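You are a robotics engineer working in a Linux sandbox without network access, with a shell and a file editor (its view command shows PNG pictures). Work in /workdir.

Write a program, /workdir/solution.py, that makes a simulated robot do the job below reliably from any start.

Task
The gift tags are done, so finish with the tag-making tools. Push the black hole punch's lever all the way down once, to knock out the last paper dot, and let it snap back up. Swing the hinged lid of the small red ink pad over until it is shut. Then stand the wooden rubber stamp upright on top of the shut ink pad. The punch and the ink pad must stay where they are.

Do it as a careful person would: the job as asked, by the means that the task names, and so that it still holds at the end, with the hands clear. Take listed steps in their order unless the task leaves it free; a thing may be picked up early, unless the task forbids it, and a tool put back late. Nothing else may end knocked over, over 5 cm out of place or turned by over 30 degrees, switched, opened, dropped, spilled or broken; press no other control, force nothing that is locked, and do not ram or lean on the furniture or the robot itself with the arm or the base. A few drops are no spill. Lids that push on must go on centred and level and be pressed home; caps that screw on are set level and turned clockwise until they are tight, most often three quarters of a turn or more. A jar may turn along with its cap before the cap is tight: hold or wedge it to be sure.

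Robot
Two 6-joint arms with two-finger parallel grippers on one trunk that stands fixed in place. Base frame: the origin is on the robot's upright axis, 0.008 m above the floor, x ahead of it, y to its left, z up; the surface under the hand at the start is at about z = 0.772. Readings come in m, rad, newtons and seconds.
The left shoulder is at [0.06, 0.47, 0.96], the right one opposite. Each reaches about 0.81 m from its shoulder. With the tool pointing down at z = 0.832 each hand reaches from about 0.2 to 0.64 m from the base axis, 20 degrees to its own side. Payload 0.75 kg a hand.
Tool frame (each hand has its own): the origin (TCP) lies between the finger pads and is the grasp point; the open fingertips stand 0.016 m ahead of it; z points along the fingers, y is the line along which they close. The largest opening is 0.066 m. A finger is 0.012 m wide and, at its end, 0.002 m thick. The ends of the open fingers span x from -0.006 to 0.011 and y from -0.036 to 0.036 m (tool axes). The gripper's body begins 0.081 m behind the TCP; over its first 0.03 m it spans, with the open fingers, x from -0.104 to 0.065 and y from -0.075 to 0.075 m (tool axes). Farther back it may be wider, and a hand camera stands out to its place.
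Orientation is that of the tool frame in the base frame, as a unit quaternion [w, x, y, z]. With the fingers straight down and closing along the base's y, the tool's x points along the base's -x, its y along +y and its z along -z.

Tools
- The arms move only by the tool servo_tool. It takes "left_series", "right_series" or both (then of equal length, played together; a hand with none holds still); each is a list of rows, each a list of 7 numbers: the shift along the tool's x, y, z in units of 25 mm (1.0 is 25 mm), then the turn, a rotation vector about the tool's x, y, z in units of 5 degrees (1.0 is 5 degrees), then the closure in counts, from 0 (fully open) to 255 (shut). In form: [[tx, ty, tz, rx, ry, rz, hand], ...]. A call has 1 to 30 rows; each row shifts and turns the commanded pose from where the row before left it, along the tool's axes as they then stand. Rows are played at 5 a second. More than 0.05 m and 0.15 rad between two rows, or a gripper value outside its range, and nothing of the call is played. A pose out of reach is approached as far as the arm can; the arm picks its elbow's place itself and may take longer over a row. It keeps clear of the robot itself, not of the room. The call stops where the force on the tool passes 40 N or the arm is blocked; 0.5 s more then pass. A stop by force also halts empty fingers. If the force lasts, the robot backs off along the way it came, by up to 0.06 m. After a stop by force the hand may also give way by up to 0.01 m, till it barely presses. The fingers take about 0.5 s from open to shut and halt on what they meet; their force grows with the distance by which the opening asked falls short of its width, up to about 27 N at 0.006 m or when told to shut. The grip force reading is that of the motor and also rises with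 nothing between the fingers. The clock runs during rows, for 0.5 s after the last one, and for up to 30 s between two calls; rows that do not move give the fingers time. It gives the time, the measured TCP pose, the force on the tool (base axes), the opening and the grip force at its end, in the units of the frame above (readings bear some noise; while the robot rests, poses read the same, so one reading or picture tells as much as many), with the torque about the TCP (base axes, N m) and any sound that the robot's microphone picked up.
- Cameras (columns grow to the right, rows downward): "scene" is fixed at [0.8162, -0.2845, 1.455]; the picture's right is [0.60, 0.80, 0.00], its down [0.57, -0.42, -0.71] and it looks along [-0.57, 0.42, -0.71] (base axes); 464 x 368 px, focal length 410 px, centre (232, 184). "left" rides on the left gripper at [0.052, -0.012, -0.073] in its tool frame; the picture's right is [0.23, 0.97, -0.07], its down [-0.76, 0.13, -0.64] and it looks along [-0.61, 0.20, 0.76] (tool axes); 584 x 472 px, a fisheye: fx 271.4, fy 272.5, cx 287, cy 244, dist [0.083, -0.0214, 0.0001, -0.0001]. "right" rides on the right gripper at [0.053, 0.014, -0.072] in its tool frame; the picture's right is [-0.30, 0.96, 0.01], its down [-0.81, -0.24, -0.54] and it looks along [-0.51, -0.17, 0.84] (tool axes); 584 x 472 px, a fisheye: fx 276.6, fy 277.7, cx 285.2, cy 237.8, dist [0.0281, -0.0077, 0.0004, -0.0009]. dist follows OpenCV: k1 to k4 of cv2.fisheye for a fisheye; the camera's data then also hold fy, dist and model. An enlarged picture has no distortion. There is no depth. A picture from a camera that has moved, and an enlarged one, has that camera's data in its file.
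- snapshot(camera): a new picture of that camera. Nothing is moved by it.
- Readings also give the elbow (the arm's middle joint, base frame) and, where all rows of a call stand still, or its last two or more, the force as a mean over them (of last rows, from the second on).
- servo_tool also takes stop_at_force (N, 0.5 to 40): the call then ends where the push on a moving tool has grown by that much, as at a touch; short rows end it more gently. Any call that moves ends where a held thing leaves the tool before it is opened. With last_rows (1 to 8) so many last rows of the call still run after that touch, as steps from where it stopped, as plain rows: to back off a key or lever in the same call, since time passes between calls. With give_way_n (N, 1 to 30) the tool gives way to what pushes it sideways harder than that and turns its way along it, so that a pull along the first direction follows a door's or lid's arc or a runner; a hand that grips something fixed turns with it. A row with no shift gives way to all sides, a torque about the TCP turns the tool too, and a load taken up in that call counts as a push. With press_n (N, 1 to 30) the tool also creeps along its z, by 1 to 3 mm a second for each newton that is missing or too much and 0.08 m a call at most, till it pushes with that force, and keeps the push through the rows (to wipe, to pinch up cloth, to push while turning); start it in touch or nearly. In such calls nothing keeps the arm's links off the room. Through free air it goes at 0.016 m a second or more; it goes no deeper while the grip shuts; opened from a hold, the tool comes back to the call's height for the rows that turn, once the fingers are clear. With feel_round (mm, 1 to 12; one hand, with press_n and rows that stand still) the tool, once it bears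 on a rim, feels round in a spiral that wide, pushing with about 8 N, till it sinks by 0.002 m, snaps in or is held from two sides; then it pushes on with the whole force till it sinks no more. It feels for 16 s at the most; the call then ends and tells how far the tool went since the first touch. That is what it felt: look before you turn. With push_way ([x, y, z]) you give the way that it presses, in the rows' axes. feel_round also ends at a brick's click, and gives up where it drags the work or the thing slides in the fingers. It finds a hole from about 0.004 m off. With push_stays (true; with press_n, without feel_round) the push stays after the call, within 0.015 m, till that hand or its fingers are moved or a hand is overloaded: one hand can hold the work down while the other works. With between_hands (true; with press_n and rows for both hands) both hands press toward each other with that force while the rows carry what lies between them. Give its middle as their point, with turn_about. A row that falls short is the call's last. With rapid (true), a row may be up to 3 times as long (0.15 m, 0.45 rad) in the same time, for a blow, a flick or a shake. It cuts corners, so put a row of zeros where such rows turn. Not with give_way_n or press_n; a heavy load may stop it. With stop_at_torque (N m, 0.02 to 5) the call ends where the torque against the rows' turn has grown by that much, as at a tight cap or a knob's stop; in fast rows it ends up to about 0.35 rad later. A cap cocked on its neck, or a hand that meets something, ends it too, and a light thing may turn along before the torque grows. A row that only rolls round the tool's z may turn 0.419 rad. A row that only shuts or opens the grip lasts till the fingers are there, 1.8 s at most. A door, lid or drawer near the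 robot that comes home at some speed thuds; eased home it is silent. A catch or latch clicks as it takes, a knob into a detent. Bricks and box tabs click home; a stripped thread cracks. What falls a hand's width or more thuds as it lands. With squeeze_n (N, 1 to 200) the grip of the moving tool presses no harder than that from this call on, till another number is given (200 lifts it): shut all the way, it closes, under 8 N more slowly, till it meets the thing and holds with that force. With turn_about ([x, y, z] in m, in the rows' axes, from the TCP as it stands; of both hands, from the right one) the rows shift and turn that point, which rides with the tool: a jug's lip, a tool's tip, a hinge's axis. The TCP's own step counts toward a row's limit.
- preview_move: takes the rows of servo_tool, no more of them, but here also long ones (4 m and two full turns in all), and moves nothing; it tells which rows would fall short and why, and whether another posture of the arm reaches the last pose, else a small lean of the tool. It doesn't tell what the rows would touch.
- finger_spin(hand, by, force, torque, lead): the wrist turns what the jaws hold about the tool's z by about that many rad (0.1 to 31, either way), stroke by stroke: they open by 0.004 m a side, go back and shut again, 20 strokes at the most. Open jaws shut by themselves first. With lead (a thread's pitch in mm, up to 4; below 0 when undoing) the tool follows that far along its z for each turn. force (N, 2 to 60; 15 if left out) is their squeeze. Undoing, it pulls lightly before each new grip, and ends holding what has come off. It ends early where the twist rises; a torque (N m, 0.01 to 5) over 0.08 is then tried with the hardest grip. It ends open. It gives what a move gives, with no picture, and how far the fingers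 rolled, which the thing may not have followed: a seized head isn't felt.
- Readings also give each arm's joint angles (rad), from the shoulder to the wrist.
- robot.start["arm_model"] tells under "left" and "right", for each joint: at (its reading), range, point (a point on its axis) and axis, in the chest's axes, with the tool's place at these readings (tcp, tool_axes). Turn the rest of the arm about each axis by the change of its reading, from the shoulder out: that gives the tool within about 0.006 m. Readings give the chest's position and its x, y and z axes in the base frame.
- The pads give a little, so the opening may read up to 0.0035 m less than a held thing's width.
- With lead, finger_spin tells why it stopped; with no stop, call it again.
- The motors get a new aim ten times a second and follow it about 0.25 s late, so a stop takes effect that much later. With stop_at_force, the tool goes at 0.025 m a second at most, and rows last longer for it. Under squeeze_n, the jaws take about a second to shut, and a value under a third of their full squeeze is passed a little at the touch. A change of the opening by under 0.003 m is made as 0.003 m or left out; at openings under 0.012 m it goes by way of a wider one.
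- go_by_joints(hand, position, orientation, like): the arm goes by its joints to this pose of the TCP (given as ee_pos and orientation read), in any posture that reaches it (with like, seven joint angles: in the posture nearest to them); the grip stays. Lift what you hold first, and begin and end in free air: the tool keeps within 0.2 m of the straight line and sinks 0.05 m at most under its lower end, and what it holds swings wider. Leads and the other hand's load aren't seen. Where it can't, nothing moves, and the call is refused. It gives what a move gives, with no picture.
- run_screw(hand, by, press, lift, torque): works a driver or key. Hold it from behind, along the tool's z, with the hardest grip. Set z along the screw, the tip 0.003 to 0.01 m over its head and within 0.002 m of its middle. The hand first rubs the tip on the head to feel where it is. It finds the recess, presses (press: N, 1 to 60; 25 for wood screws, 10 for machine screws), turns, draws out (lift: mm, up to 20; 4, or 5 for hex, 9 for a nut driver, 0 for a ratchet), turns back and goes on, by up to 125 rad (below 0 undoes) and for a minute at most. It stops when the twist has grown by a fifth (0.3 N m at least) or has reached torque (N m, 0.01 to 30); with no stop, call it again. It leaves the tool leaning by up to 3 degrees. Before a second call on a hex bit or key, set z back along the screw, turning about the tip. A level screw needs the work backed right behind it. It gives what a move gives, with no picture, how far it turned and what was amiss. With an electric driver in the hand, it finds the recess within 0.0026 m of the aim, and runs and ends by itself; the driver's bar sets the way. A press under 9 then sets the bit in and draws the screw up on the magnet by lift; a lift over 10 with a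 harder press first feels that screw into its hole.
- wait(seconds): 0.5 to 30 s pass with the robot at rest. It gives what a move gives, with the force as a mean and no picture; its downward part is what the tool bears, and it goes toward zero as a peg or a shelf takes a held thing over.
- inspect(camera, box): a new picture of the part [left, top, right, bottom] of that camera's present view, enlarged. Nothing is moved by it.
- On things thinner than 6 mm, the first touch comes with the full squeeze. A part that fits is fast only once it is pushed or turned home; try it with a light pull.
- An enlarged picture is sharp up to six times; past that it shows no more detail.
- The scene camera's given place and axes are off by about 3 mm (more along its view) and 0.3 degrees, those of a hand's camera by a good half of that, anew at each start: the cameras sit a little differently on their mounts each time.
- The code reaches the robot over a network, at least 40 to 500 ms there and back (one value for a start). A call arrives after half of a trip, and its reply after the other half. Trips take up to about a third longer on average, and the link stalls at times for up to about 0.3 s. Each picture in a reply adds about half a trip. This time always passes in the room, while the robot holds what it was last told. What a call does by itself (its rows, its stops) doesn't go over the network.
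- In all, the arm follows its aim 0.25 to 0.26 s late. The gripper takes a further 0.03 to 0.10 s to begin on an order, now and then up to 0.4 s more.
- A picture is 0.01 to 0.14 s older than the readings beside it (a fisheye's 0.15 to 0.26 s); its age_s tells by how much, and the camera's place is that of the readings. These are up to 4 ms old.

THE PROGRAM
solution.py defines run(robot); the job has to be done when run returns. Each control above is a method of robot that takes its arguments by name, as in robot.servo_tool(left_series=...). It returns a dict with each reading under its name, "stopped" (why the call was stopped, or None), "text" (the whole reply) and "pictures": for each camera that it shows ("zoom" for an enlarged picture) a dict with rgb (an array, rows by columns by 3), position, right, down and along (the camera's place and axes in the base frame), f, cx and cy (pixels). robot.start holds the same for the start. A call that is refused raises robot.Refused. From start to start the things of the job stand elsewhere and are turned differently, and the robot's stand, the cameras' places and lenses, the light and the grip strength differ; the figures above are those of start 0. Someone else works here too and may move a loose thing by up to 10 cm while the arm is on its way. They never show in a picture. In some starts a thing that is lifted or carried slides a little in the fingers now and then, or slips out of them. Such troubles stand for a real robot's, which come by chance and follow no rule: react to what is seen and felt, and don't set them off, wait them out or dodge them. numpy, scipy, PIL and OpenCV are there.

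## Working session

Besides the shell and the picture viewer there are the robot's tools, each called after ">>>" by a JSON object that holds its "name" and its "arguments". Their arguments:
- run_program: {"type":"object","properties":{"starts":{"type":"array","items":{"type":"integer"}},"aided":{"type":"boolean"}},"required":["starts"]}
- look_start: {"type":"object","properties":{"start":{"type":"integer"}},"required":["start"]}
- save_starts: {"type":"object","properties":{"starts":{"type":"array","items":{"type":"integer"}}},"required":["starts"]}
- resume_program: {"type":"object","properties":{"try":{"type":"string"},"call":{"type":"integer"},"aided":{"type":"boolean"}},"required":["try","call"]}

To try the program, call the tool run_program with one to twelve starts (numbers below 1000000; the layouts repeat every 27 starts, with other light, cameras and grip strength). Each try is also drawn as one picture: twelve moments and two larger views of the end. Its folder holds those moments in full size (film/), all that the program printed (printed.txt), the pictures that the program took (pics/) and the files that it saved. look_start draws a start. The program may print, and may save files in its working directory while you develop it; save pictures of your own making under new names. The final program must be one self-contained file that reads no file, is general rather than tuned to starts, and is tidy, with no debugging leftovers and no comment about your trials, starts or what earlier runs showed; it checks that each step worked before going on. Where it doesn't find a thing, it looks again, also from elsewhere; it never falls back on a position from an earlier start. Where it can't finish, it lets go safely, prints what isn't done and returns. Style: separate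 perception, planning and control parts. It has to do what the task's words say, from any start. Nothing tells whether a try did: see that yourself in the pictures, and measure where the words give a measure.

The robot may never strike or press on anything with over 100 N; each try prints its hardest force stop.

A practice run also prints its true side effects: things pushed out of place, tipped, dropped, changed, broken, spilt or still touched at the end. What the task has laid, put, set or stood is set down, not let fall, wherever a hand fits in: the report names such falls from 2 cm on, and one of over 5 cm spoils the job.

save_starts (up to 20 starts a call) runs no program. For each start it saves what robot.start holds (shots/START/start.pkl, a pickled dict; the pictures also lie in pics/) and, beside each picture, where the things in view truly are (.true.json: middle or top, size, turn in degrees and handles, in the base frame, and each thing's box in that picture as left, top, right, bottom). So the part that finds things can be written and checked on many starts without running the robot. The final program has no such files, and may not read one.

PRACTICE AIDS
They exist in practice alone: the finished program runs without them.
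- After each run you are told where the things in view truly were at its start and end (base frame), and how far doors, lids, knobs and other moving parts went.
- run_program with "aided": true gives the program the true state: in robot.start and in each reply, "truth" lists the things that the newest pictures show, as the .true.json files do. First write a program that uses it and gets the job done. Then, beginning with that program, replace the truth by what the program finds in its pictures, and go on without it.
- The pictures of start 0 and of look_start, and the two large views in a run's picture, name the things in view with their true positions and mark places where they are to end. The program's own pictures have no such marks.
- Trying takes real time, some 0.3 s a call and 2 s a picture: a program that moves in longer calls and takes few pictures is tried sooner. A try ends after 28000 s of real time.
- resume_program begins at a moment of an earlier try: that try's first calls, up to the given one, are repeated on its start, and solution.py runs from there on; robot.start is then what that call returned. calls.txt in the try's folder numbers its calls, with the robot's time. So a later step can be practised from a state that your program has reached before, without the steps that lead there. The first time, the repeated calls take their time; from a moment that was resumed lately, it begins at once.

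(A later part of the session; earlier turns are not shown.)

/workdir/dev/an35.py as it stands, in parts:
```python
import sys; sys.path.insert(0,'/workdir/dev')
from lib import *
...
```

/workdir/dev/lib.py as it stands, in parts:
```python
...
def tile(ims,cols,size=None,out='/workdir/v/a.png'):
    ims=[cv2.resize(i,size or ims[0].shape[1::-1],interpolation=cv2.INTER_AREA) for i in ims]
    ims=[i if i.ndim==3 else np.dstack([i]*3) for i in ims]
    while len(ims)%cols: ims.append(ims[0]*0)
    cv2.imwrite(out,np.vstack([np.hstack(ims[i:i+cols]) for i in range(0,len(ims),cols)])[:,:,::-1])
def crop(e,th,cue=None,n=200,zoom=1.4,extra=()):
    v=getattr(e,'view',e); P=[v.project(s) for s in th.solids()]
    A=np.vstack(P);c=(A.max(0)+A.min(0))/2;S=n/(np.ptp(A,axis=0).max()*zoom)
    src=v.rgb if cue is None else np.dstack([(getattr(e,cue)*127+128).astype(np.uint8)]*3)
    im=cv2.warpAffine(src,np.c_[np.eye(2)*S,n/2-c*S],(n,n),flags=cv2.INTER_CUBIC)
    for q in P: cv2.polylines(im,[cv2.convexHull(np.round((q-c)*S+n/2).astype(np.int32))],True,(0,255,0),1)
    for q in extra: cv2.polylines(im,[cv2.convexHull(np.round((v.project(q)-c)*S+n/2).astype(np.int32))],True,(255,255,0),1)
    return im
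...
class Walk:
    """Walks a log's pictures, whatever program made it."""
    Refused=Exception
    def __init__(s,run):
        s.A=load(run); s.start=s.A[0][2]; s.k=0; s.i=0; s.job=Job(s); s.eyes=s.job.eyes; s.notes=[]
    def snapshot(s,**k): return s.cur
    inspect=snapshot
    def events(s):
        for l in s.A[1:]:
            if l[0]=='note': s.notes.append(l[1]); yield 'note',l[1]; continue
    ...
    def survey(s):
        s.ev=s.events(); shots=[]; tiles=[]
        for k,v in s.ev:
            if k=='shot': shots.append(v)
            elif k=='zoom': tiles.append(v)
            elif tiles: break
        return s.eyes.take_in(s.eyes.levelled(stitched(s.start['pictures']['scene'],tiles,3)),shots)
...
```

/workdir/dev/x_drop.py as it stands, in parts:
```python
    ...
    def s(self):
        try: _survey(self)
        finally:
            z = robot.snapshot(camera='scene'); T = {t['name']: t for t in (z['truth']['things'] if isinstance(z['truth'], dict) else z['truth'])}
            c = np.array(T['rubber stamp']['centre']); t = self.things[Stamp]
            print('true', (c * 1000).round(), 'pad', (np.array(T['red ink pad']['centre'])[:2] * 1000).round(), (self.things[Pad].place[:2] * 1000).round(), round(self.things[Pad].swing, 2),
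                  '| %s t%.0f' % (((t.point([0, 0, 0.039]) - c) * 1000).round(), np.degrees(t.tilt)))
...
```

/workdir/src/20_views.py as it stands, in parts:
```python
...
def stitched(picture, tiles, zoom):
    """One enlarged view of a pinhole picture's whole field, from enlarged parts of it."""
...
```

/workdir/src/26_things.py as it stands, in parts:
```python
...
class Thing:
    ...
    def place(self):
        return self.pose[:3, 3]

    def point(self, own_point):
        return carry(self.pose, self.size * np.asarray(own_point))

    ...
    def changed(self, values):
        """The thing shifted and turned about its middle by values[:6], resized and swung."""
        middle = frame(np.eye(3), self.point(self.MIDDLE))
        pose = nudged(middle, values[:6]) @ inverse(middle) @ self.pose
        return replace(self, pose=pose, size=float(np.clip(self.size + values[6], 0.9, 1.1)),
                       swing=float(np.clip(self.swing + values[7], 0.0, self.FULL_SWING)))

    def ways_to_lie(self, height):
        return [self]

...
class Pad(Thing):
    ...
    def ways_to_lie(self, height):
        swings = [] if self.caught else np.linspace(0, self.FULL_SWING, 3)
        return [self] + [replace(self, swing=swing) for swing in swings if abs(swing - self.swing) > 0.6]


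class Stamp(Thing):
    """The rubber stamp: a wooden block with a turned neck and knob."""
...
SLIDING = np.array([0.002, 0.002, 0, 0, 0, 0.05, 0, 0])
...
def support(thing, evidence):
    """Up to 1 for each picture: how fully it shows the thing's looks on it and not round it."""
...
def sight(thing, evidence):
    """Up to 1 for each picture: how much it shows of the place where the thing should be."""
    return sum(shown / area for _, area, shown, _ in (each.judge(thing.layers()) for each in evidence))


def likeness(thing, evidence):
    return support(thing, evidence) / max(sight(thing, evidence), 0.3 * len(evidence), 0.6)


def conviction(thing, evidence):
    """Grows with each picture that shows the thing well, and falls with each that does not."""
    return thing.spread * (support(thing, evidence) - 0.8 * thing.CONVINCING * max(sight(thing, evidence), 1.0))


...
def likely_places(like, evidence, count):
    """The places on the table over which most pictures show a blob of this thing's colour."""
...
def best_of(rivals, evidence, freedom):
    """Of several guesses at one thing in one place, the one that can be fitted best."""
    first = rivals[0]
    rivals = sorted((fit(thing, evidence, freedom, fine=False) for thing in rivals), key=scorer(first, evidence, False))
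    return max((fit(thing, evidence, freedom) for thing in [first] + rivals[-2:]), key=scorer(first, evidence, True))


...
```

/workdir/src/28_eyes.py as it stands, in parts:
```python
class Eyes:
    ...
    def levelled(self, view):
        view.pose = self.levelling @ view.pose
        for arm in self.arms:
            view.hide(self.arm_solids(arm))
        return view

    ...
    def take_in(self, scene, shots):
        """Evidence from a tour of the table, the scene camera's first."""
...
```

>>> {"name": "resume_program", "arguments": {"try": "053_start130", "call": 138, "aided": true}}

```text
start 130: the program ran to its end; ended at 1270 s after 400 calls; force stops 0; side effects: stamp tipped; picture: runs/055_start130/film.png
truly, at the start (base frame, m): hole punch lever middle [0.437, 0.126, 0.839], turned to -0.0 degrees (shut 0.0, open 16.0); ink pad lid middle [0.435, -0.119, 0.792], turned to -0.0 degrees (shut 0.0, open 180.0); rubber stamp middle [0.446, -0.221, 0.821], turned -129.0 degrees; red ink pad middle [0.449, -0.064, 0.79], turned 165.0 degrees; hole punch middle [0.446, 0.122, 0.8], turned -115.0 degrees; paper hat cutout middle [0.563, -0.09, 0.783], turned 69.0 degrees; foam tape roll middle [0.599, -0.012, 0.786], turned -92.0 degrees; fox card middle [0.554, -0.151, 0.782], turned -100.0 degrees; greeting card middle [0.591, 0.171, 0.782], turned -86.0 degrees; plywood sledge shape middle [0.609, -0.08, 0.784], turned 67.0 degrees; paper poinsettia middle [0.612, -0.077, 0.782], turned 60.0 degrees; frosted paper sprig middle [0.598, -0.171, 0.782], turned 43.0 degrees; paper deer cutout middle [0.62, -0.19, 0.783], turned 21.0 degrees; paper poinsettia middle [0.629, -0.062, 0.782], turned -17.0 degrees; paper baubles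 cutout middle [0.623, -0.115, 0.783], turned -133.0 degrees
truly, at the end (base frame, m): hole punch lever middle [0.437, 0.126, 0.839], turned to -0.0 degrees (shut 0.0, open 16.0); ink pad lid middle [0.448, -0.062, 0.797], turned to 180.0 degrees (shut 0.0, open 180.0); rubber stamp middle [0.581, -0.121, 0.805], turned -34.0 degrees; red ink pad middle [0.449, -0.061, 0.79], turned 159.0 degrees; hole punch middle [0.447, 0.122, 0.8], turned -115.0 degrees; fox card middle [0.554, -0.151, 0.782], turned -100.0 degrees; greeting card middle [0.591, 0.171, 0.782], turned -86.0 degrees; patterned paper sheet middle [0.614, 0.333, 0.782], its own corners [[0.556, 0.405, 0.782], [0.542, 0.275, 0.782], [0.671, 0.261, 0.782], [0.685, 0.391, 0.782]], 100% lying open; clear wrapper middle [0.568, -0.499, 0.787], its own corners [[0.534, -0.494, 0.782], [0.541, -0.518, 0.782], [0.601, -0.497, 0.782], [0.597, -0.483, 0.782]], 72% lying open
truly, parts that move: hole punch lever turns from 0 (shut) to 16 (open) degrees: -0 at the start, -0 to -0 on the way, -0 at the end; ink pad lid turns from 0 (shut) to 180 (open) degrees: -0 at the start, -0 to 180 on the way, 180 at the end
true [ 446. -221.  821.] pad [449. -62.] [458. -60.] 3.14 | [ 8.  2. -8.] t0
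Trouble: the right arm was stopped: stopped in row 15 (right hand): the held thing left the tool; the commanded pose is now the measured one.
true [ 442. -192.  821.] pad [449. -62.] [458. -59.] 3.14 | [ 9.  3. -8.] t0
=> None
Trouble: DROP.
true [508.  41. 797.] pad [449. -62.] [458. -59.] 3.14 | [10.  2. -7.] t90
=> None
Trouble: DROP.
true [ 581. -121.  805.] pad [449. -61.] [458. -59.] 3.14 | [  25. -156.    8.] t0
Trouble: the rubber stamp is no longer where it was.
true [ 581. -121.  805.] pad [449. -61.] [458. -58.] 3.14 | [  25. -156.    8.] t0
Trouble: the rubber stamp is no longer where it was.
true [ 581. -121.  805.] pad [449. -61.] [458. -58.] 3.14 | [  25. -155.    8.] t0
Trouble: the fingers have missed the stamp.
true [ 581. -121.  805.] pad [449. -61.] [458. -59.] 3.14 | [  25. -156.    8.] t0
Trouble: the rubber stamp is no longer where it was.
true [ 581. -121.  805.] pad [449. -61.] [458. -58.] 3.14 | [  25. -156.    8.] t0
Trouble: the rubber stamp is no longer where it was.
=> the rubber stamp is no longer where it was
```

```bash
cd /workdir && export OMP_NUM_THREADS=1 OPENBLAS_NUM_THREADS=1 && cat > dev/an44.py <<'E'
import sys; sys.path.insert(0,'/workdir/dev')
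from lib import *
w=Walk('055_start130'); w.survey(); shots=[]; tiles=[]; sets=[]
for k,v in w.ev:
    if k=='shot': shots.append(v); tiles=[]
    elif k=='zoom': tiles.append(v)
    elif k=='note' and v[:2]==('done','survey'):
        sets.append(w.eyes.take_in(w.eyes.levelled(stitched(w.start['pictures']['scene'],tiles,3)),shots[-8:])); s=Stamp(*v[2][Stamp.NAME])
        if s.place[0]>0.59: break
ev=sets[-1]; pickle.dump((ev,s),open('/tmp/ev55.pkl','wb'))
c=np.array([0.590,-0.118]); T=[]
for way in s.ways_to_lie(w.eyes.table.height)[2:]:
    T+=[way.changed([*(c-way.point([0,0,0.039])[:2]),0,0,0,y,0,0]) for y in np.arange(12)*np.pi/6]
t=best_of(sorted(T,key=lambda t:-support(t,ev))[:4],ev,SLIDING)
for x in (s,t): print(x.place*1000,round(x.tilt,2),[(round(float(support(x,[e])),1),round(float(sight(x,[e])),1)) for e in ev],round(likeness(x,ev),2),round(conviction(x,ev),2))
print(likely_places(t,ev,10)[:,:2].T)
k=max(range(1,9),key=lambda i:min(sight(s,[ev[i]]),sight(t,[ev[i]])))
tile([crop(e,x,c,200,2.2) for x in (s,t) for e in (ev[0],ev[k]) for c in (None,'wood')],4)
E
python dev/an44.py
```

```text
Traceback (most recent call last):
  File "/workdir/dev/an44.py", line 8, in <module>
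    sets.append(w.eyes.take_in(w.eyes.levelled(stitched(w.start['pictures']['scene'],tiles,3)),shots[-8:])); s=Stamp(*v[2][Stamp.NAME])
                                               ~~~~~~~~^^^^^^^^^^^^^^^^^^^^^^^^^^^^^^^^^^^^^^
  File "/workdir/src/20_views.py", line 86, in stitched
    for tile, (image, seen), exposure in zip(tiles, parts, exposures / exposures.min()):
                                                                       ~~~~~~~~~~~~~^^
ValueError: zero-size array to reduction operation minimum which has no identity
```

View /workdir/v/a.png

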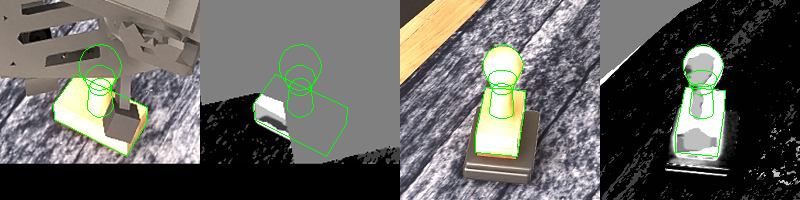

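```bash
cd /workdir && ls && wc -l src/*.py && cat dev/final.sh && cat dev/an44.py
```

```text
dev
lst.py
mont.py
pics
runs
shots
solution.py
src
start0
v
  143 src/00_geometry.py
  126 src/10_robot.py
  243 src/20_views.py
   92 src/22_calib.py
  102 src/24_cues.py
  266 src/26_things.py
  108 src/28_eyes.py
  412 src/30_plan.py
  141 src/50_arm.py
  381 src/55_job.py
 2014 total
cd /workdir; python - <<'P'
import glob
open('solution.py','w').write('\n\n\n'.join(open(f).read().strip('\n') for f in sorted(glob.glob('src/[0-5]*.py')))+'\n')
P
import sys; sys.path.insert(0,'/workdir/dev')
from lib import *
w=Walk('055_start130'); w.survey(); shots=[]; tiles=[]; sets=[]
for k,v in w.ev:
    if k=='shot': shots.append(v); tiles=[]
    elif k=='zoom': tiles.append(v)
    elif k=='note' and v[:2]==('done','survey'):
        sets.append(w.eyes.take_in(w.eyes.levelled(stitched(w.start['pictures']['scene'],tiles,3)),shots[-8:])); s=Stamp(*v[2][Stamp.NAME])
        if s.place[0]>0.59: break
ev=sets[-1]; pickle.dump((ev,s),open('/tmp/ev55.pkl','wb'))
c=np.array([0.590,-0.118]); T=[]
for way in s.ways_to_lie(w.eyes.table.height)[2:]:
    T+=[way.changed([*(c-way.point([0,0,0.039])[:2]),0,0,0,y,0,0]) for y in np.arange(12)*np.pi/6]
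t=best_of(sorted(T,key=lambda t:-support(t,ev))[:4],ev,SLIDING)
for x in (s,t): print(x.place*1000,round(x.tilt,2),[(round(float(support(x,[e])),1),round(float(sight(x,[e])),1)) for e in ev],round(likeness(x,ev),2),round(conviction(x,ev),2))
print(likely_places(t,ev,10)[:,:2].T)
k=max(range(1,9),key=lambda i:min(sight(s,[ev[i]]),sight(t,[ev[i]])))
tile([crop(e,x,c,200,2.2) for x in (s,t) for e in (ev[0],ev[k]) for c in (None,'wood')],4)
```

```bash
cd /workdir && cat src/28_eyes.py
```

```text
class Eyes:
    """Takes the pictures and gives them their places in the map's axes."""

    def __init__(self, robot, arms):
        self.robot, self.arms = robot, arms
        pictures = robot.start["pictures"]
        self.scene = View(pictures["scene"])
        self.levelling = np.eye(4)
        self.mounts = {arm: inverse(arm.read_pose) @ View(pictures[arm.side]).pose for arm in arms}
        self.calibration = Calibration(self.scene.pose[:3, 3])
        self.table, self.calibrated = None, False

    def hand_pose(self, arm):
        return self.calibration.true_pose(arm.linkage, arm.joints)

    def arm_solids(self, arm):
        return arm.linkage.solids(arm.joints, arm.opening, self.hand_pose(arm))

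    def enlarged(self, box):
        return View(self.robot.inspect(camera="scene", box=[int(edge) for edge in box])["pictures"]["zoom"])

    def levelled(self, view):
        view.pose = self.levelling @ view.pose
        for arm in self.arms:
            view.hide(self.arm_solids(arm))
        return view

    def overview(self):
        """All of the table that the scene camera sees, three times enlarged."""
        size = np.array(self.scene.shown.shape[::-1])
        pixels = self.scene.project(block(np.linspace(0.25, 0.72, 24), np.linspace(-0.45, 0.45, 46), [TABLE_GUESS]))
        corners = block(*np.linspace(0, size * 2 / 3 - 3, 3).T, [0])[:, :2]
        tiles = [self.enlarged([*low, *(low + size / 3 + 3)]) for low in corners
                 if np.all((pixels > low) & (pixels < low + size / 3), axis=1).sum() > 5]
        return self.levelled(stitched(self.robot.start["pictures"]["scene"], tiles, 3))

    def close_ups(self, places, margin):
        """The scene camera's enlarged view round these places; none if they are outside its field."""
        points = carry(inverse(self.levelling), places)[:, None] + lathed((0.0, margin), (0.07, margin / 2))
        pixels = np.clip(self.scene.project(points.reshape(-1, 3)), 0, self.scene.shown.shape[::-1])
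        if np.ptp(pixels, axis=0).min() < 20:
            return []
        return [self.levelled(self.enlarged([*pixels.min(axis=0), *pixels.max(axis=0)]))]

    def shoot(self, arm):
        """A hand camera's view with the fingers masked, its arm, and the arm's posture."""
        view = View(self.robot.snapshot(camera=arm.side)["pictures"][arm.side])
        view.pose = self.mounts[arm]
        fingers = [edge_points(finger_solid(sign, arm.opening), 0.01) for sign in (1, -1)]
        view.hide(fingers, 3 if self.calibrated else 10)
        view.pose = self.hand_pose(arm) @ self.mounts[arm]
        others = [solid for other in self.arms if other is not arm for solid in self.arm_solids(other)[2:]]
        view.hide([solid for solid in others if carry(inverse(view.pose), solid)[:, 2].min() > 0], 3)
        return view, arm, arm.joints

    def fix(self, view, arm, joints):
        """Place a hand view on the map and learn from it where the hand truly is."""
        view.pose = expected = self.calibration.true_pose(arm.linkage, joints) @ self.mounts[arm]
        matches = self.table.locate(view)
        if matches and self.calibration.learn(arm.linkage, joints, view.pose @ inverse(self.mounts[arm])):
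            return matches
        view.pose = expected
        return None

    def draw_map(self, scene, height, shots):
        """Start the map and the calibration afresh; gives the sightings of the table."""
        self.table, self.calibration = TableMap(height, scene), Calibration(scene.pose[:3, 3])
        fixes = [(shot, self.fix(*shot)) for shot in shots]
        if {arm for (_, arm, _), matches in fixes if matches} != set(self.arms):
            raise Trouble("the hand cameras do not recognise the table top")
        return [(view, *matches) for (view, _, _), matches in fixes if matches]

    def calibrate(self, scene, shots):
        """Find the cameras' mounts, the table's height and the arms' errors from a survey."""
        for arm in self.arms:
            self.mounts[arm] = true_mount([view for view, owner, _ in shots if owner is arm], self.mounts[arm])
        correction = level_scene_camera(scene, TABLE_GUESS, self.draw_map(scene, TABLE_GUESS, shots))
        self.levelling, scene.pose = correction @ self.levelling, correction @ scene.pose
        self.draw_map(scene, TABLE_GUESS, shots)
        eye = scene.pose[2, 3]
        self.draw_map(scene, eye + (TABLE_GUESS - eye) / self.calibration.scale, shots)
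        self.calibrated = True

    def take_in(self, scene, shots):
        """Evidence from a tour of the table, the scene camera's first."""
        if self.calibrated:
            for shot in shots:
                self.fix(*shot)
        else:
            self.calibrate(scene, shots)
        return self.weigh([scene] + [view for view, _, _ in shots])

    def weigh(self, views):
        self.table.merge(views)
        return [Evidence(view, self.table) for view in views]

    def look(self, arm, place):
        """Evidence from this arm's camera, and from the scene camera round a place."""
        shot = self.shoot(arm)
        close_ups = self.close_ups([place], 0.1)
        self.fix(*shot)
        return self.weigh([shot[0]] + close_ups)

    def look_round(self, places):
        """Evidence from the scene camera alone, over these places and well round them."""
        return [Evidence(view, self.table) for view in self.close_ups(places, 0.14)]
```

```bash
cd /workdir && cat src/55_job.py
```

```text
# ======================================================================================
# The job
# ======================================================================================

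class Job:
    """The three steps, each planned from fresh pictures and checked when it is done."""

    def __init__(self, robot):
        self.arms = left, right = [Arm(robot, side) for side in SIDES]
        left.partner, right.partner = right, left
        self.rests = {arm: rest_posture(arm.linkage, robot.start["pictures"]["scene"]) for arm in self.arms}
        self.eyes = Eyes(robot, self.arms)
        self.refusal = robot.Refused
        self.things, self.missed, self.pressed, self.lifted = {}, set(), False, False
        self.tours, self.pinches = itertools.count(), itertools.count()

    # ---- Moving about ----

    def goal_pose(self, arm):
        return self.eyes.calibration.true_pose(arm.linkage, arm.goal)

    def solids(self):
        return [solid for thing in self.things.values() for solid in thing.solids()]

    def travel(self, arm, joints):
        """Take the arm to a posture, round the things and the other arm. A thing not yet found may be anywhere."""
        if np.abs(joints - arm.goal).max() < 0.01:
            return
        arm.regain_aim()
        arm.unlearn()
        unknown = [block((0.24, 0.7), (-0.5, 0.5), (0.7, TABLE_GUESS + 0.11))] if len(self.things) < 3 else []
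        room = Room(self.eyes.table.height if self.eyes.table else TABLE_GUESS,
                    unknown + self.solids() + self.eyes.arm_solids(arm.partner))
        pose_of = partial(self.eyes.calibration.true_pose, arm.linkage)
        arm.follow(route(arm.goal, joints, pose_of, room, arm.opening), BRISK)

    def travel_to(self, arm, pose):
        self.travel(arm, self.eyes.calibration.joints_for(arm.linkage, pose, arm.linkage.solve(pose)))

    def glide(self, arm, poses, pace, within=None, push=0.0):
        """Take the hand through these true poses in straight lines; with `within`, precisely to the last."""
        last, path = self.goal_pose(arm), [arm.goal]
        for pose in poses:
            twist = twist_between(last, pose)
            count = int(max(np.linalg.norm(twist[:3]) / 0.02, np.linalg.norm(twist[3:]) / 0.1)) + 1
            for share in np.linspace(0, 1, count + 1)[1:]:
                path.append(self.eyes.calibration.joints_for(arm.linkage, nudged(last, share * twist), path[-1]))
            last = pose
        arm.follow(path[1:], pace, push)
        if within:
            arm.settle(within)

    def feel_down(self, arm, step, count):
        """Lower the hand in small steps till it no longer follows. Tells whether it met something."""
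        for _ in range(count):
            before = arm.read_pose[2, 3]
            self.glide(arm, [shifted(self.goal_pose(arm), -step * UP)], CREEPING)
            if abs(before - arm.read_pose[2, 3]) < 0.4 * step and arm.shortfall()[2] < -0.001:
                return True
        return False

    def back_off(self, arm):
        """Take a hand that is down among the things back along its fingers."""
        arm.ease()
        pose = self.goal_pose(arm)
        if self.eyes.table and pose[2, 3] < self.eyes.table.height + 0.1:
            back = -pose[:3, 2]
            self.glide(arm, [shifted(pose, 0.015 * back), shifted(pose, 0.04 * back + 0.03 * UP)], CAREFUL)

    def withdraw(self):
        for arm in sorted(self.arms, key=lambda arm: -arm.read_pose[2, 3]):
            self.travel(arm, self.rests[arm])
            arm.set_grip(OPEN)

    def let_go(self):
        """Set down what is held, and take both hands off the things."""
        for arm in self.arms:
            if arm.holds_stamp():
                arm.regain_aim()
                self.feel_down(arm, 0.004, 25)
                arm.set_grip(OPEN)
            elif arm.holds_lid():
                arm.ease()
                arm.set_grip(AJAR)
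        for arm in sorted(self.arms, key=lambda arm: arm.push):
            self.back_off(arm)
        self.withdraw()

    # ---- Looking ----

    def tour(self):
        """The scene camera's overview, and each hand camera's shots from a few new viewpoints."""
        self.withdraw()
        shots, round_number = [], next(self.tours)
        for arm in self.arms:
            for joints in viewpoints(arm.linkage, round_number):
                self.travel(arm, joints)
                shots.append(self.eyes.shoot(arm))
            self.travel(arm, self.rests[arm])
        return self.eyes.overview(), shots

    def find(self, like, evidence, finder=find):
        return finder(like, evidence, [] if isinstance(like, Punch) else [self.things[Punch]])

    def survey(self):
        """Look the whole table over and find all three things. The scene camera's picture
        is the newest, so it must not speak against what the others show."""
        evidence = self.eyes.take_in(*self.tour())
        for kind, measured in ((Punch, with_size), (Stamp, None), (Pad, with_swing)):
            like = self.things.get(kind) or kind(frame(np.eye(3), [0.45, 0.0, self.eyes.table.height]))
            thing = self.find(like, evidence, find_fallen if kind is Stamp and self.lifted else find)
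            if thing is None or support(thing, evidence[:1]) < -0.1:
                raise Trouble(f"the {kind.NAME} is nowhere to be seen")
            self.things[kind] = measured(thing, evidence) if measured else thing
            evidence = [each.without(self.things[kind]) for each in evidence]

    def look_again(self, arm, kind):
        """Measure one thing from close by, and see whether the others are where they were.
        Another that was missed from here before has since been found by a survey, which counts more."""
        close = self.eyes.look(arm, self.things[kind].place)
        wide = close[:1] + self.eyes.look_round([thing.place for thing in self.things.values()])
        for each, thing in self.things.items():
            if each is kind or doubtful(thing, wide):
                found = (self.find(thing, close) if each is kind else None) or self.find(thing, wide)
                if found and np.linalg.norm(found.place - thing.place) < 0.13:
                    self.things[each] = found
                elif each is kind or (gone(thing, wide) and (each, kind) not in self.missed):
                    self.missed.add((each, kind))
                    raise Trouble(f"the {each.NAME} is no longer where it was")
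            wide = [picture.without(self.things[each]) for picture in wide]

    def last_look(self, arm, kind):
        """The thing as it lies just before the fingers touch it; it must not have been moved."""
        thing = self.things[kind]
        evidence = self.eyes.look(arm, thing.place)
        seen = fit(thing, evidence, SLIDING / 2)
        if gone(seen, evidence) or seen.distance_from(thing) > 0.004 + 0.25 * thing.RADIUS:
            raise Trouble(f"the {kind.NAME} is no longer where it was")
        return seen

    def planner(self):
        return Planner(self.arms, self.things, self.eyes.table)

    def approach(self, kind, plan):
        """Make a plan and take its first move's arm to where that begins; plan anew for as
        long as things turn out to have been moved meanwhile."""
        for _ in range(5):
            before, planned = dict(self.things), plan(self.planner())
            if not planned:
                raise Trouble(f"the hands cannot get at the {kind.NAME}")
            arm = planned[0].arm
            self.travel(arm.partner, self.rests[arm.partner])
            self.travel_to(arm, planned[0].path(self.things[kind])[0])
            self.look_again(arm, kind)
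            if all(self.things[each].distance_from(thing) < 0.012 for each, thing in before.items()):
                return planned
        raise Trouble("the things do not stay put")

    # ---- The steps ----

    def press_punch(self):
        if not self.pressed:
            move, = self.approach(Punch, Planner.press)
            self.press_lever(move.arm, *move.path(self.things[Punch]))
            evidence = self.eyes.look(move.arm, self.things[Punch].place)
        else:
            evidence = self.eyes.take_in(*self.tour())
        if with_swing(self.things[Punch], evidence).swing > 0.6 * Punch.FULL_SWING:
            raise Trouble("the lever has not come back up")

    def press_lever(self, arm, over, near, bottom):
        """Push harder and harder till the lever yields no more, then let it spring back."""
        arm.set_grip(SHUT)
        self.glide(arm, [near], CAREFUL, within=0.002)
        self.last_look(arm, Punch)
        self.glide(arm, [bottom], CREEPING, push=8.0)
        heights = [np.inf] * 3 + [arm.read_pose[2, 3]]
        try:
            while arm.push < 25 or heights[-4] - heights[-1] > 0.0007 or not self.pressed:
                if arm.push > 45 or (np.linalg.norm(arm.force) > 35 and heights[-3] - heights[-1] < 0.001):
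                    break
                arm.follow([arm.goal], CREEPING, push=arm.push + 3.0)
                heights.append(arm.read_pose[2, 3])
                self.pressed = arm.shortfall()[2] > -0.005
        except Stopped:
            pass
        self.glide(arm, [near, over], BRISK)
        arm.set_grip(OPEN)
        if not self.pressed:
            raise Trouble("the lever did not go all the way down")

    def shut_lid(self):
        if not self.things[Pad].shut:
            if self.planner().stamp_aside():
                self.move_stamp(*self.approach(Stamp, Planner.stamp_aside))
            if self.things[Pad].caught and next(self.pinches) % 3 < 2 and self.planner().pinch():
                self.pinch_lid(*self.approach(Pad, Planner.pinch))
            self.swing_lid(*self.approach(Pad, Planner.lid))
            self.things[Pad] = replace(self.things[Pad], swing=Pad.FULL_SWING)
            evidence = self.eyes.take_in(*self.tour())
            pad = with_swing(self.things[Pad], evidence)
            if gone(pad, evidence):
                raise Trouble("the ink pad has shifted")
            self.things[Pad] = pad
            if not pad.shut:
                raise Trouble("the lid is still open")
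        self.things[Pad] = replace(self.things[Pad], swing=Pad.FULL_SWING)

    def pinch_lid(self, move, swing):
        """Take the flat lid by its long edges and turn it out of its catch, while the table holds the case."""
        arm = move.arm
        arm.set_grip(AJAR)
        self.glide(arm, move.path(self.things[Pad])[:2], CAREFUL, within=0.0012)
        pad = self.last_look(arm, Pad)
        _, near, at_gap, down, half_way, turned, out, away = move.path(pad)
        self.glide(arm, [near], CREEPING, within=0.0007)
        self.glide(arm, [at_gap, down], CREEPING, within=0.0015)
        if arm.shortfall()[2] > -0.003:
            arm.set_grip(SHUT)
        if not arm.holds_lid():
            arm.set_grip(AJAR)
            raise Trouble("the fingers have missed the lid")
        self.glide(arm, [half_way, turned], CREEPING, push=4.0)
        while arm.shortfall()[2] < -0.005 and arm.push < 20 and np.linalg.norm(arm.force) < 30:
            arm.follow([arm.goal], CREEPING, push=arm.push + 3.0)
        arm.ease()
        arm.set_grip(AJAR)
        self.free_finger(arm, replace(pad, swing=swing), turned, out)
        self.glide(arm, [away], CAREFUL)
        arm.set_grip(OPEN)
        if with_swing(replace(pad, swing=swing), self.eyes.look(arm, pad.place)).caught:
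            raise Trouble("the lid is still in its catch")
        self.things[Pad] = replace(pad, swing=swing - 0.03)

    def free_finger(self, arm, pad, inside, out):
        """Draw the finger out of the gap. If the pad comes along, lower it and rock the finger loose."""
        wedged = inverse(self.eyes.hand_pose(arm)) @ pad.pose
        for _ in range(6):
            self.glide(arm, [out], INCHING, within=0.003)
            evidence = self.eyes.look(arm, pad.place)
            seen = best_of([pad, replace(pad, pose=self.eyes.hand_pose(arm) @ wedged)], evidence, SLIDING)
            if seen.place[2] < pad.place[2] + 0.002:
                return
            low = shifted(inside, 0.003 * UP)
            for pose in [low, *self.planner().rocking(arm, low), low]:
                self.glide(arm, [pose], CREEPING, within=0.002)
        raise Trouble("the ink pad clings to the finger")

    def swing_lid(self, lift, hold, release):
        """The lid's hinge is stiffer than the light pad can stand up to, so the other hand holds
        the pad: hard and near the hinge at first, then at its front, out of the lid's way."""
        pad, arm = self.things[Pad], lift.arm
        if hold:
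            over, near_rear, rear, near_front, front, away = hold.path(pad)
            self.hold_pad(hold.arm, over, near_rear, rear, 28.0 if pad.caught else 10.0)
        self.glide(arm, lift.path(pad)[:BESIDE + 1], CAREFUL, within=0.0012)
        self.things[Pad] = pad = self.last_look(arm, Pad)
        poses = lift.path(pad)
        self.glide(arm, [poses[DOWN]], CREEPING, within=0.001)
        if hold:
            self.raise_lid(arm, poses)
            if pad.caught:
                hold.arm.ease()
                self.glide(hold.arm, [near_rear, near_front, front], CREEPING)
                hold.arm.follow([hold.arm.goal], CREEPING, push=10.0)
            self.glide(arm, poses[FREED:release + 1], CREEPING)
            hold.arm.ease()
            self.glide(hold.arm, [near_front, away], CAREFUL)
            self.things[Pad] = replace(pad, swing=lid_swing_at(release))
            self.travel(hold.arm, self.rests[hold.arm])
            hold.arm.set_grip(OPEN)
        self.glide(arm, poses[release:HOME + 1], INCHING)
        self.feel_down(arm, 0.0015, 5)
        self.glide(arm, poses[-1:], CAREFUL)

    def raise_lid(self, arm, poses):
        """Get under the lid and lift it well clear of its catch, as hard as the held pad allows."""
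        resting = arm.partner.read_pose[2, 3]
        self.glide(arm, poses[UNDER:FREED + 1], CREEPING)
        while arm.shortfall()[2] > 0.008:
            if arm.push < -11 or arm.partner.read_pose[2, 3] > resting + 0.004:
                self.glide(arm, poses[FREED:BESIDE:-1], CREEPING)
                raise Trouble("the lid does not come out of its catch")
            arm.follow([arm.goal], CREEPING, push=arm.push - 2.0)
        arm.ease()
        self.things[Pad] = pad = replace(self.things[Pad], swing=max(self.things[Pad].swing, lid_swing_at(FREED)))
        seen = with_swing(pad, self.eyes.look(arm, pad.place))
        if seen.caught or seen.distance_from(pad) > 0.008:
            raise Trouble("the lid has not followed the finger")

    def hold_pad(self, arm, over, near, on, push):
        arm.set_grip(SHUT)
        self.travel_to(arm, over)
        self.eyes.fix(*self.eyes.shoot(arm))
        self.glide(arm, [near], CAREFUL, within=0.0015)
        self.glide(arm, [on], CREEPING)
        arm.follow([arm.goal], CREEPING, push=min(push, 19.0))
        while arm.push < push and np.linalg.norm(arm.force) < 30:
            arm.follow([arm.goal], CREEPING, push=arm.push + 3.0)

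    def stamp_stands(self):
        stamp, pad = self.things[Stamp], self.things[Pad]
        x, y, z = carry(inverse(pad.pose), stamp.place) - pad.TOP
        return stamp.tilt < 0.15 and abs(x) < 0.014 and abs(y) < 0.011 and abs(z) < 0.007

    def stand_stamp(self):
        """Move the stamp till it is seen to stand on the pad with the hands clear."""
        for _ in range(5):
            if self.stamp_stands():
                return
            self.move_stamp(*self.approach(Stamp, Planner.stamp_to_pad))
            self.withdraw()
            if doubtful(self.things[Stamp], self.eyes.look_round([self.things[Stamp].place])):
                self.survey()
        raise Trouble("the stamp does not stand on the ink pad")

    def move_stamp(self, pick, goal):
        stamp, arm = self.things[Stamp], pick.arm
        arm.set_grip(NARROW if stamp.lies else OPEN)
        for pose in pick.path(stamp)[1:]:
            self.glide(arm, [pose], CAREFUL)
            self.last_look(arm, Stamp)
        arm.settle(0.0015)
        arm.set_grip(SHUT)
        if not arm.holds_stamp():
            arm.set_grip(OPEN)
            raise Trouble("the fingers have missed the stamp")
        hand = self.eyes.hand_pose(arm)
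        held = inverse(hand) @ stamp.pose
        self.things[Stamp], self.lifted = replace(stamp, pose=goal), True
        self.glide(arm, carry_path(hand, goal, stamp)[:-2], CAREFUL)
        evidence = self.eyes.look(arm, goal[:3, 3])
        hand = self.eyes.hand_pose(arm)
        stamp = in_hand(replace(stamp, pose=hand @ held), hand, evidence)
        if not arm.holds_stamp() or gone(stamp, evidence):
            raise Trouble("the stamp has slipped out of the fingers")
        if self.things[Pad].shut and gone(self.things[Pad], [each.without(stamp) for each in evidence]):
            raise Trouble("the ink pad is no longer where it was")
        goal = frame(upright(stamp.pose[:3, :3], goal[2, :3]), goal[:3, 3])
        down = carry_path(hand, goal, stamp)[-2]
        self.glide(arm, [shifted(down, 0.008 * UP)], CREEPING, within=0.002)
        self.glide(arm, [shifted(down, 0.001 * UP)], CREEPING)
        if not self.feel_down(arm, 0.0025, 8):
            raise Trouble("the stamp has met nothing to stand on")
        arm.set_grip(OPEN)
        self.glide(arm, carry_path(hand, goal, stamp)[-1:], CAREFUL)
        evidence = self.eyes.look(arm, goal[:3, 3])
        self.things[Stamp] = best_of([replace(stamp, pose=goal)], evidence, SLIDING)
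        if gone(self.things[Stamp], evidence):
            raise Trouble("the stamp has not stayed where it was put")


def persevere(job, step):
    """Try a step a few times, with the hands clear and a new look round in between.
    Gives the last trouble, or None once the step has worked."""
    trouble = None
    for _ in range(6):
        try:
            if trouble and step != job.survey:
                job.survey()
            step()
            return None
        except (Trouble, job.refusal) as error:
            trouble = error
            print(f"Trouble: {error}.")
        try:
            job.let_go()
        except (Trouble, job.refusal) as error:
            print(f"Trouble in letting go: {error}.")
    return trouble


def run(robot):
    job = Job(robot)
    steps = [("finding the things", job.survey), ("pressing the hole punch", job.press_punch),
             ("shutting the ink pad", job.shut_lid), ("standing the stamp on the ink pad", job.stand_stamp)]
    for number, (_, step) in enumerate(steps):
        if persevere(job, step):
            print("Not done: " + "; ".join(name for name, _ in steps[number:]) + ".")
            return
    print("Done: the punch was pressed once, and the stamp stands on the shut ink pad.")
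```

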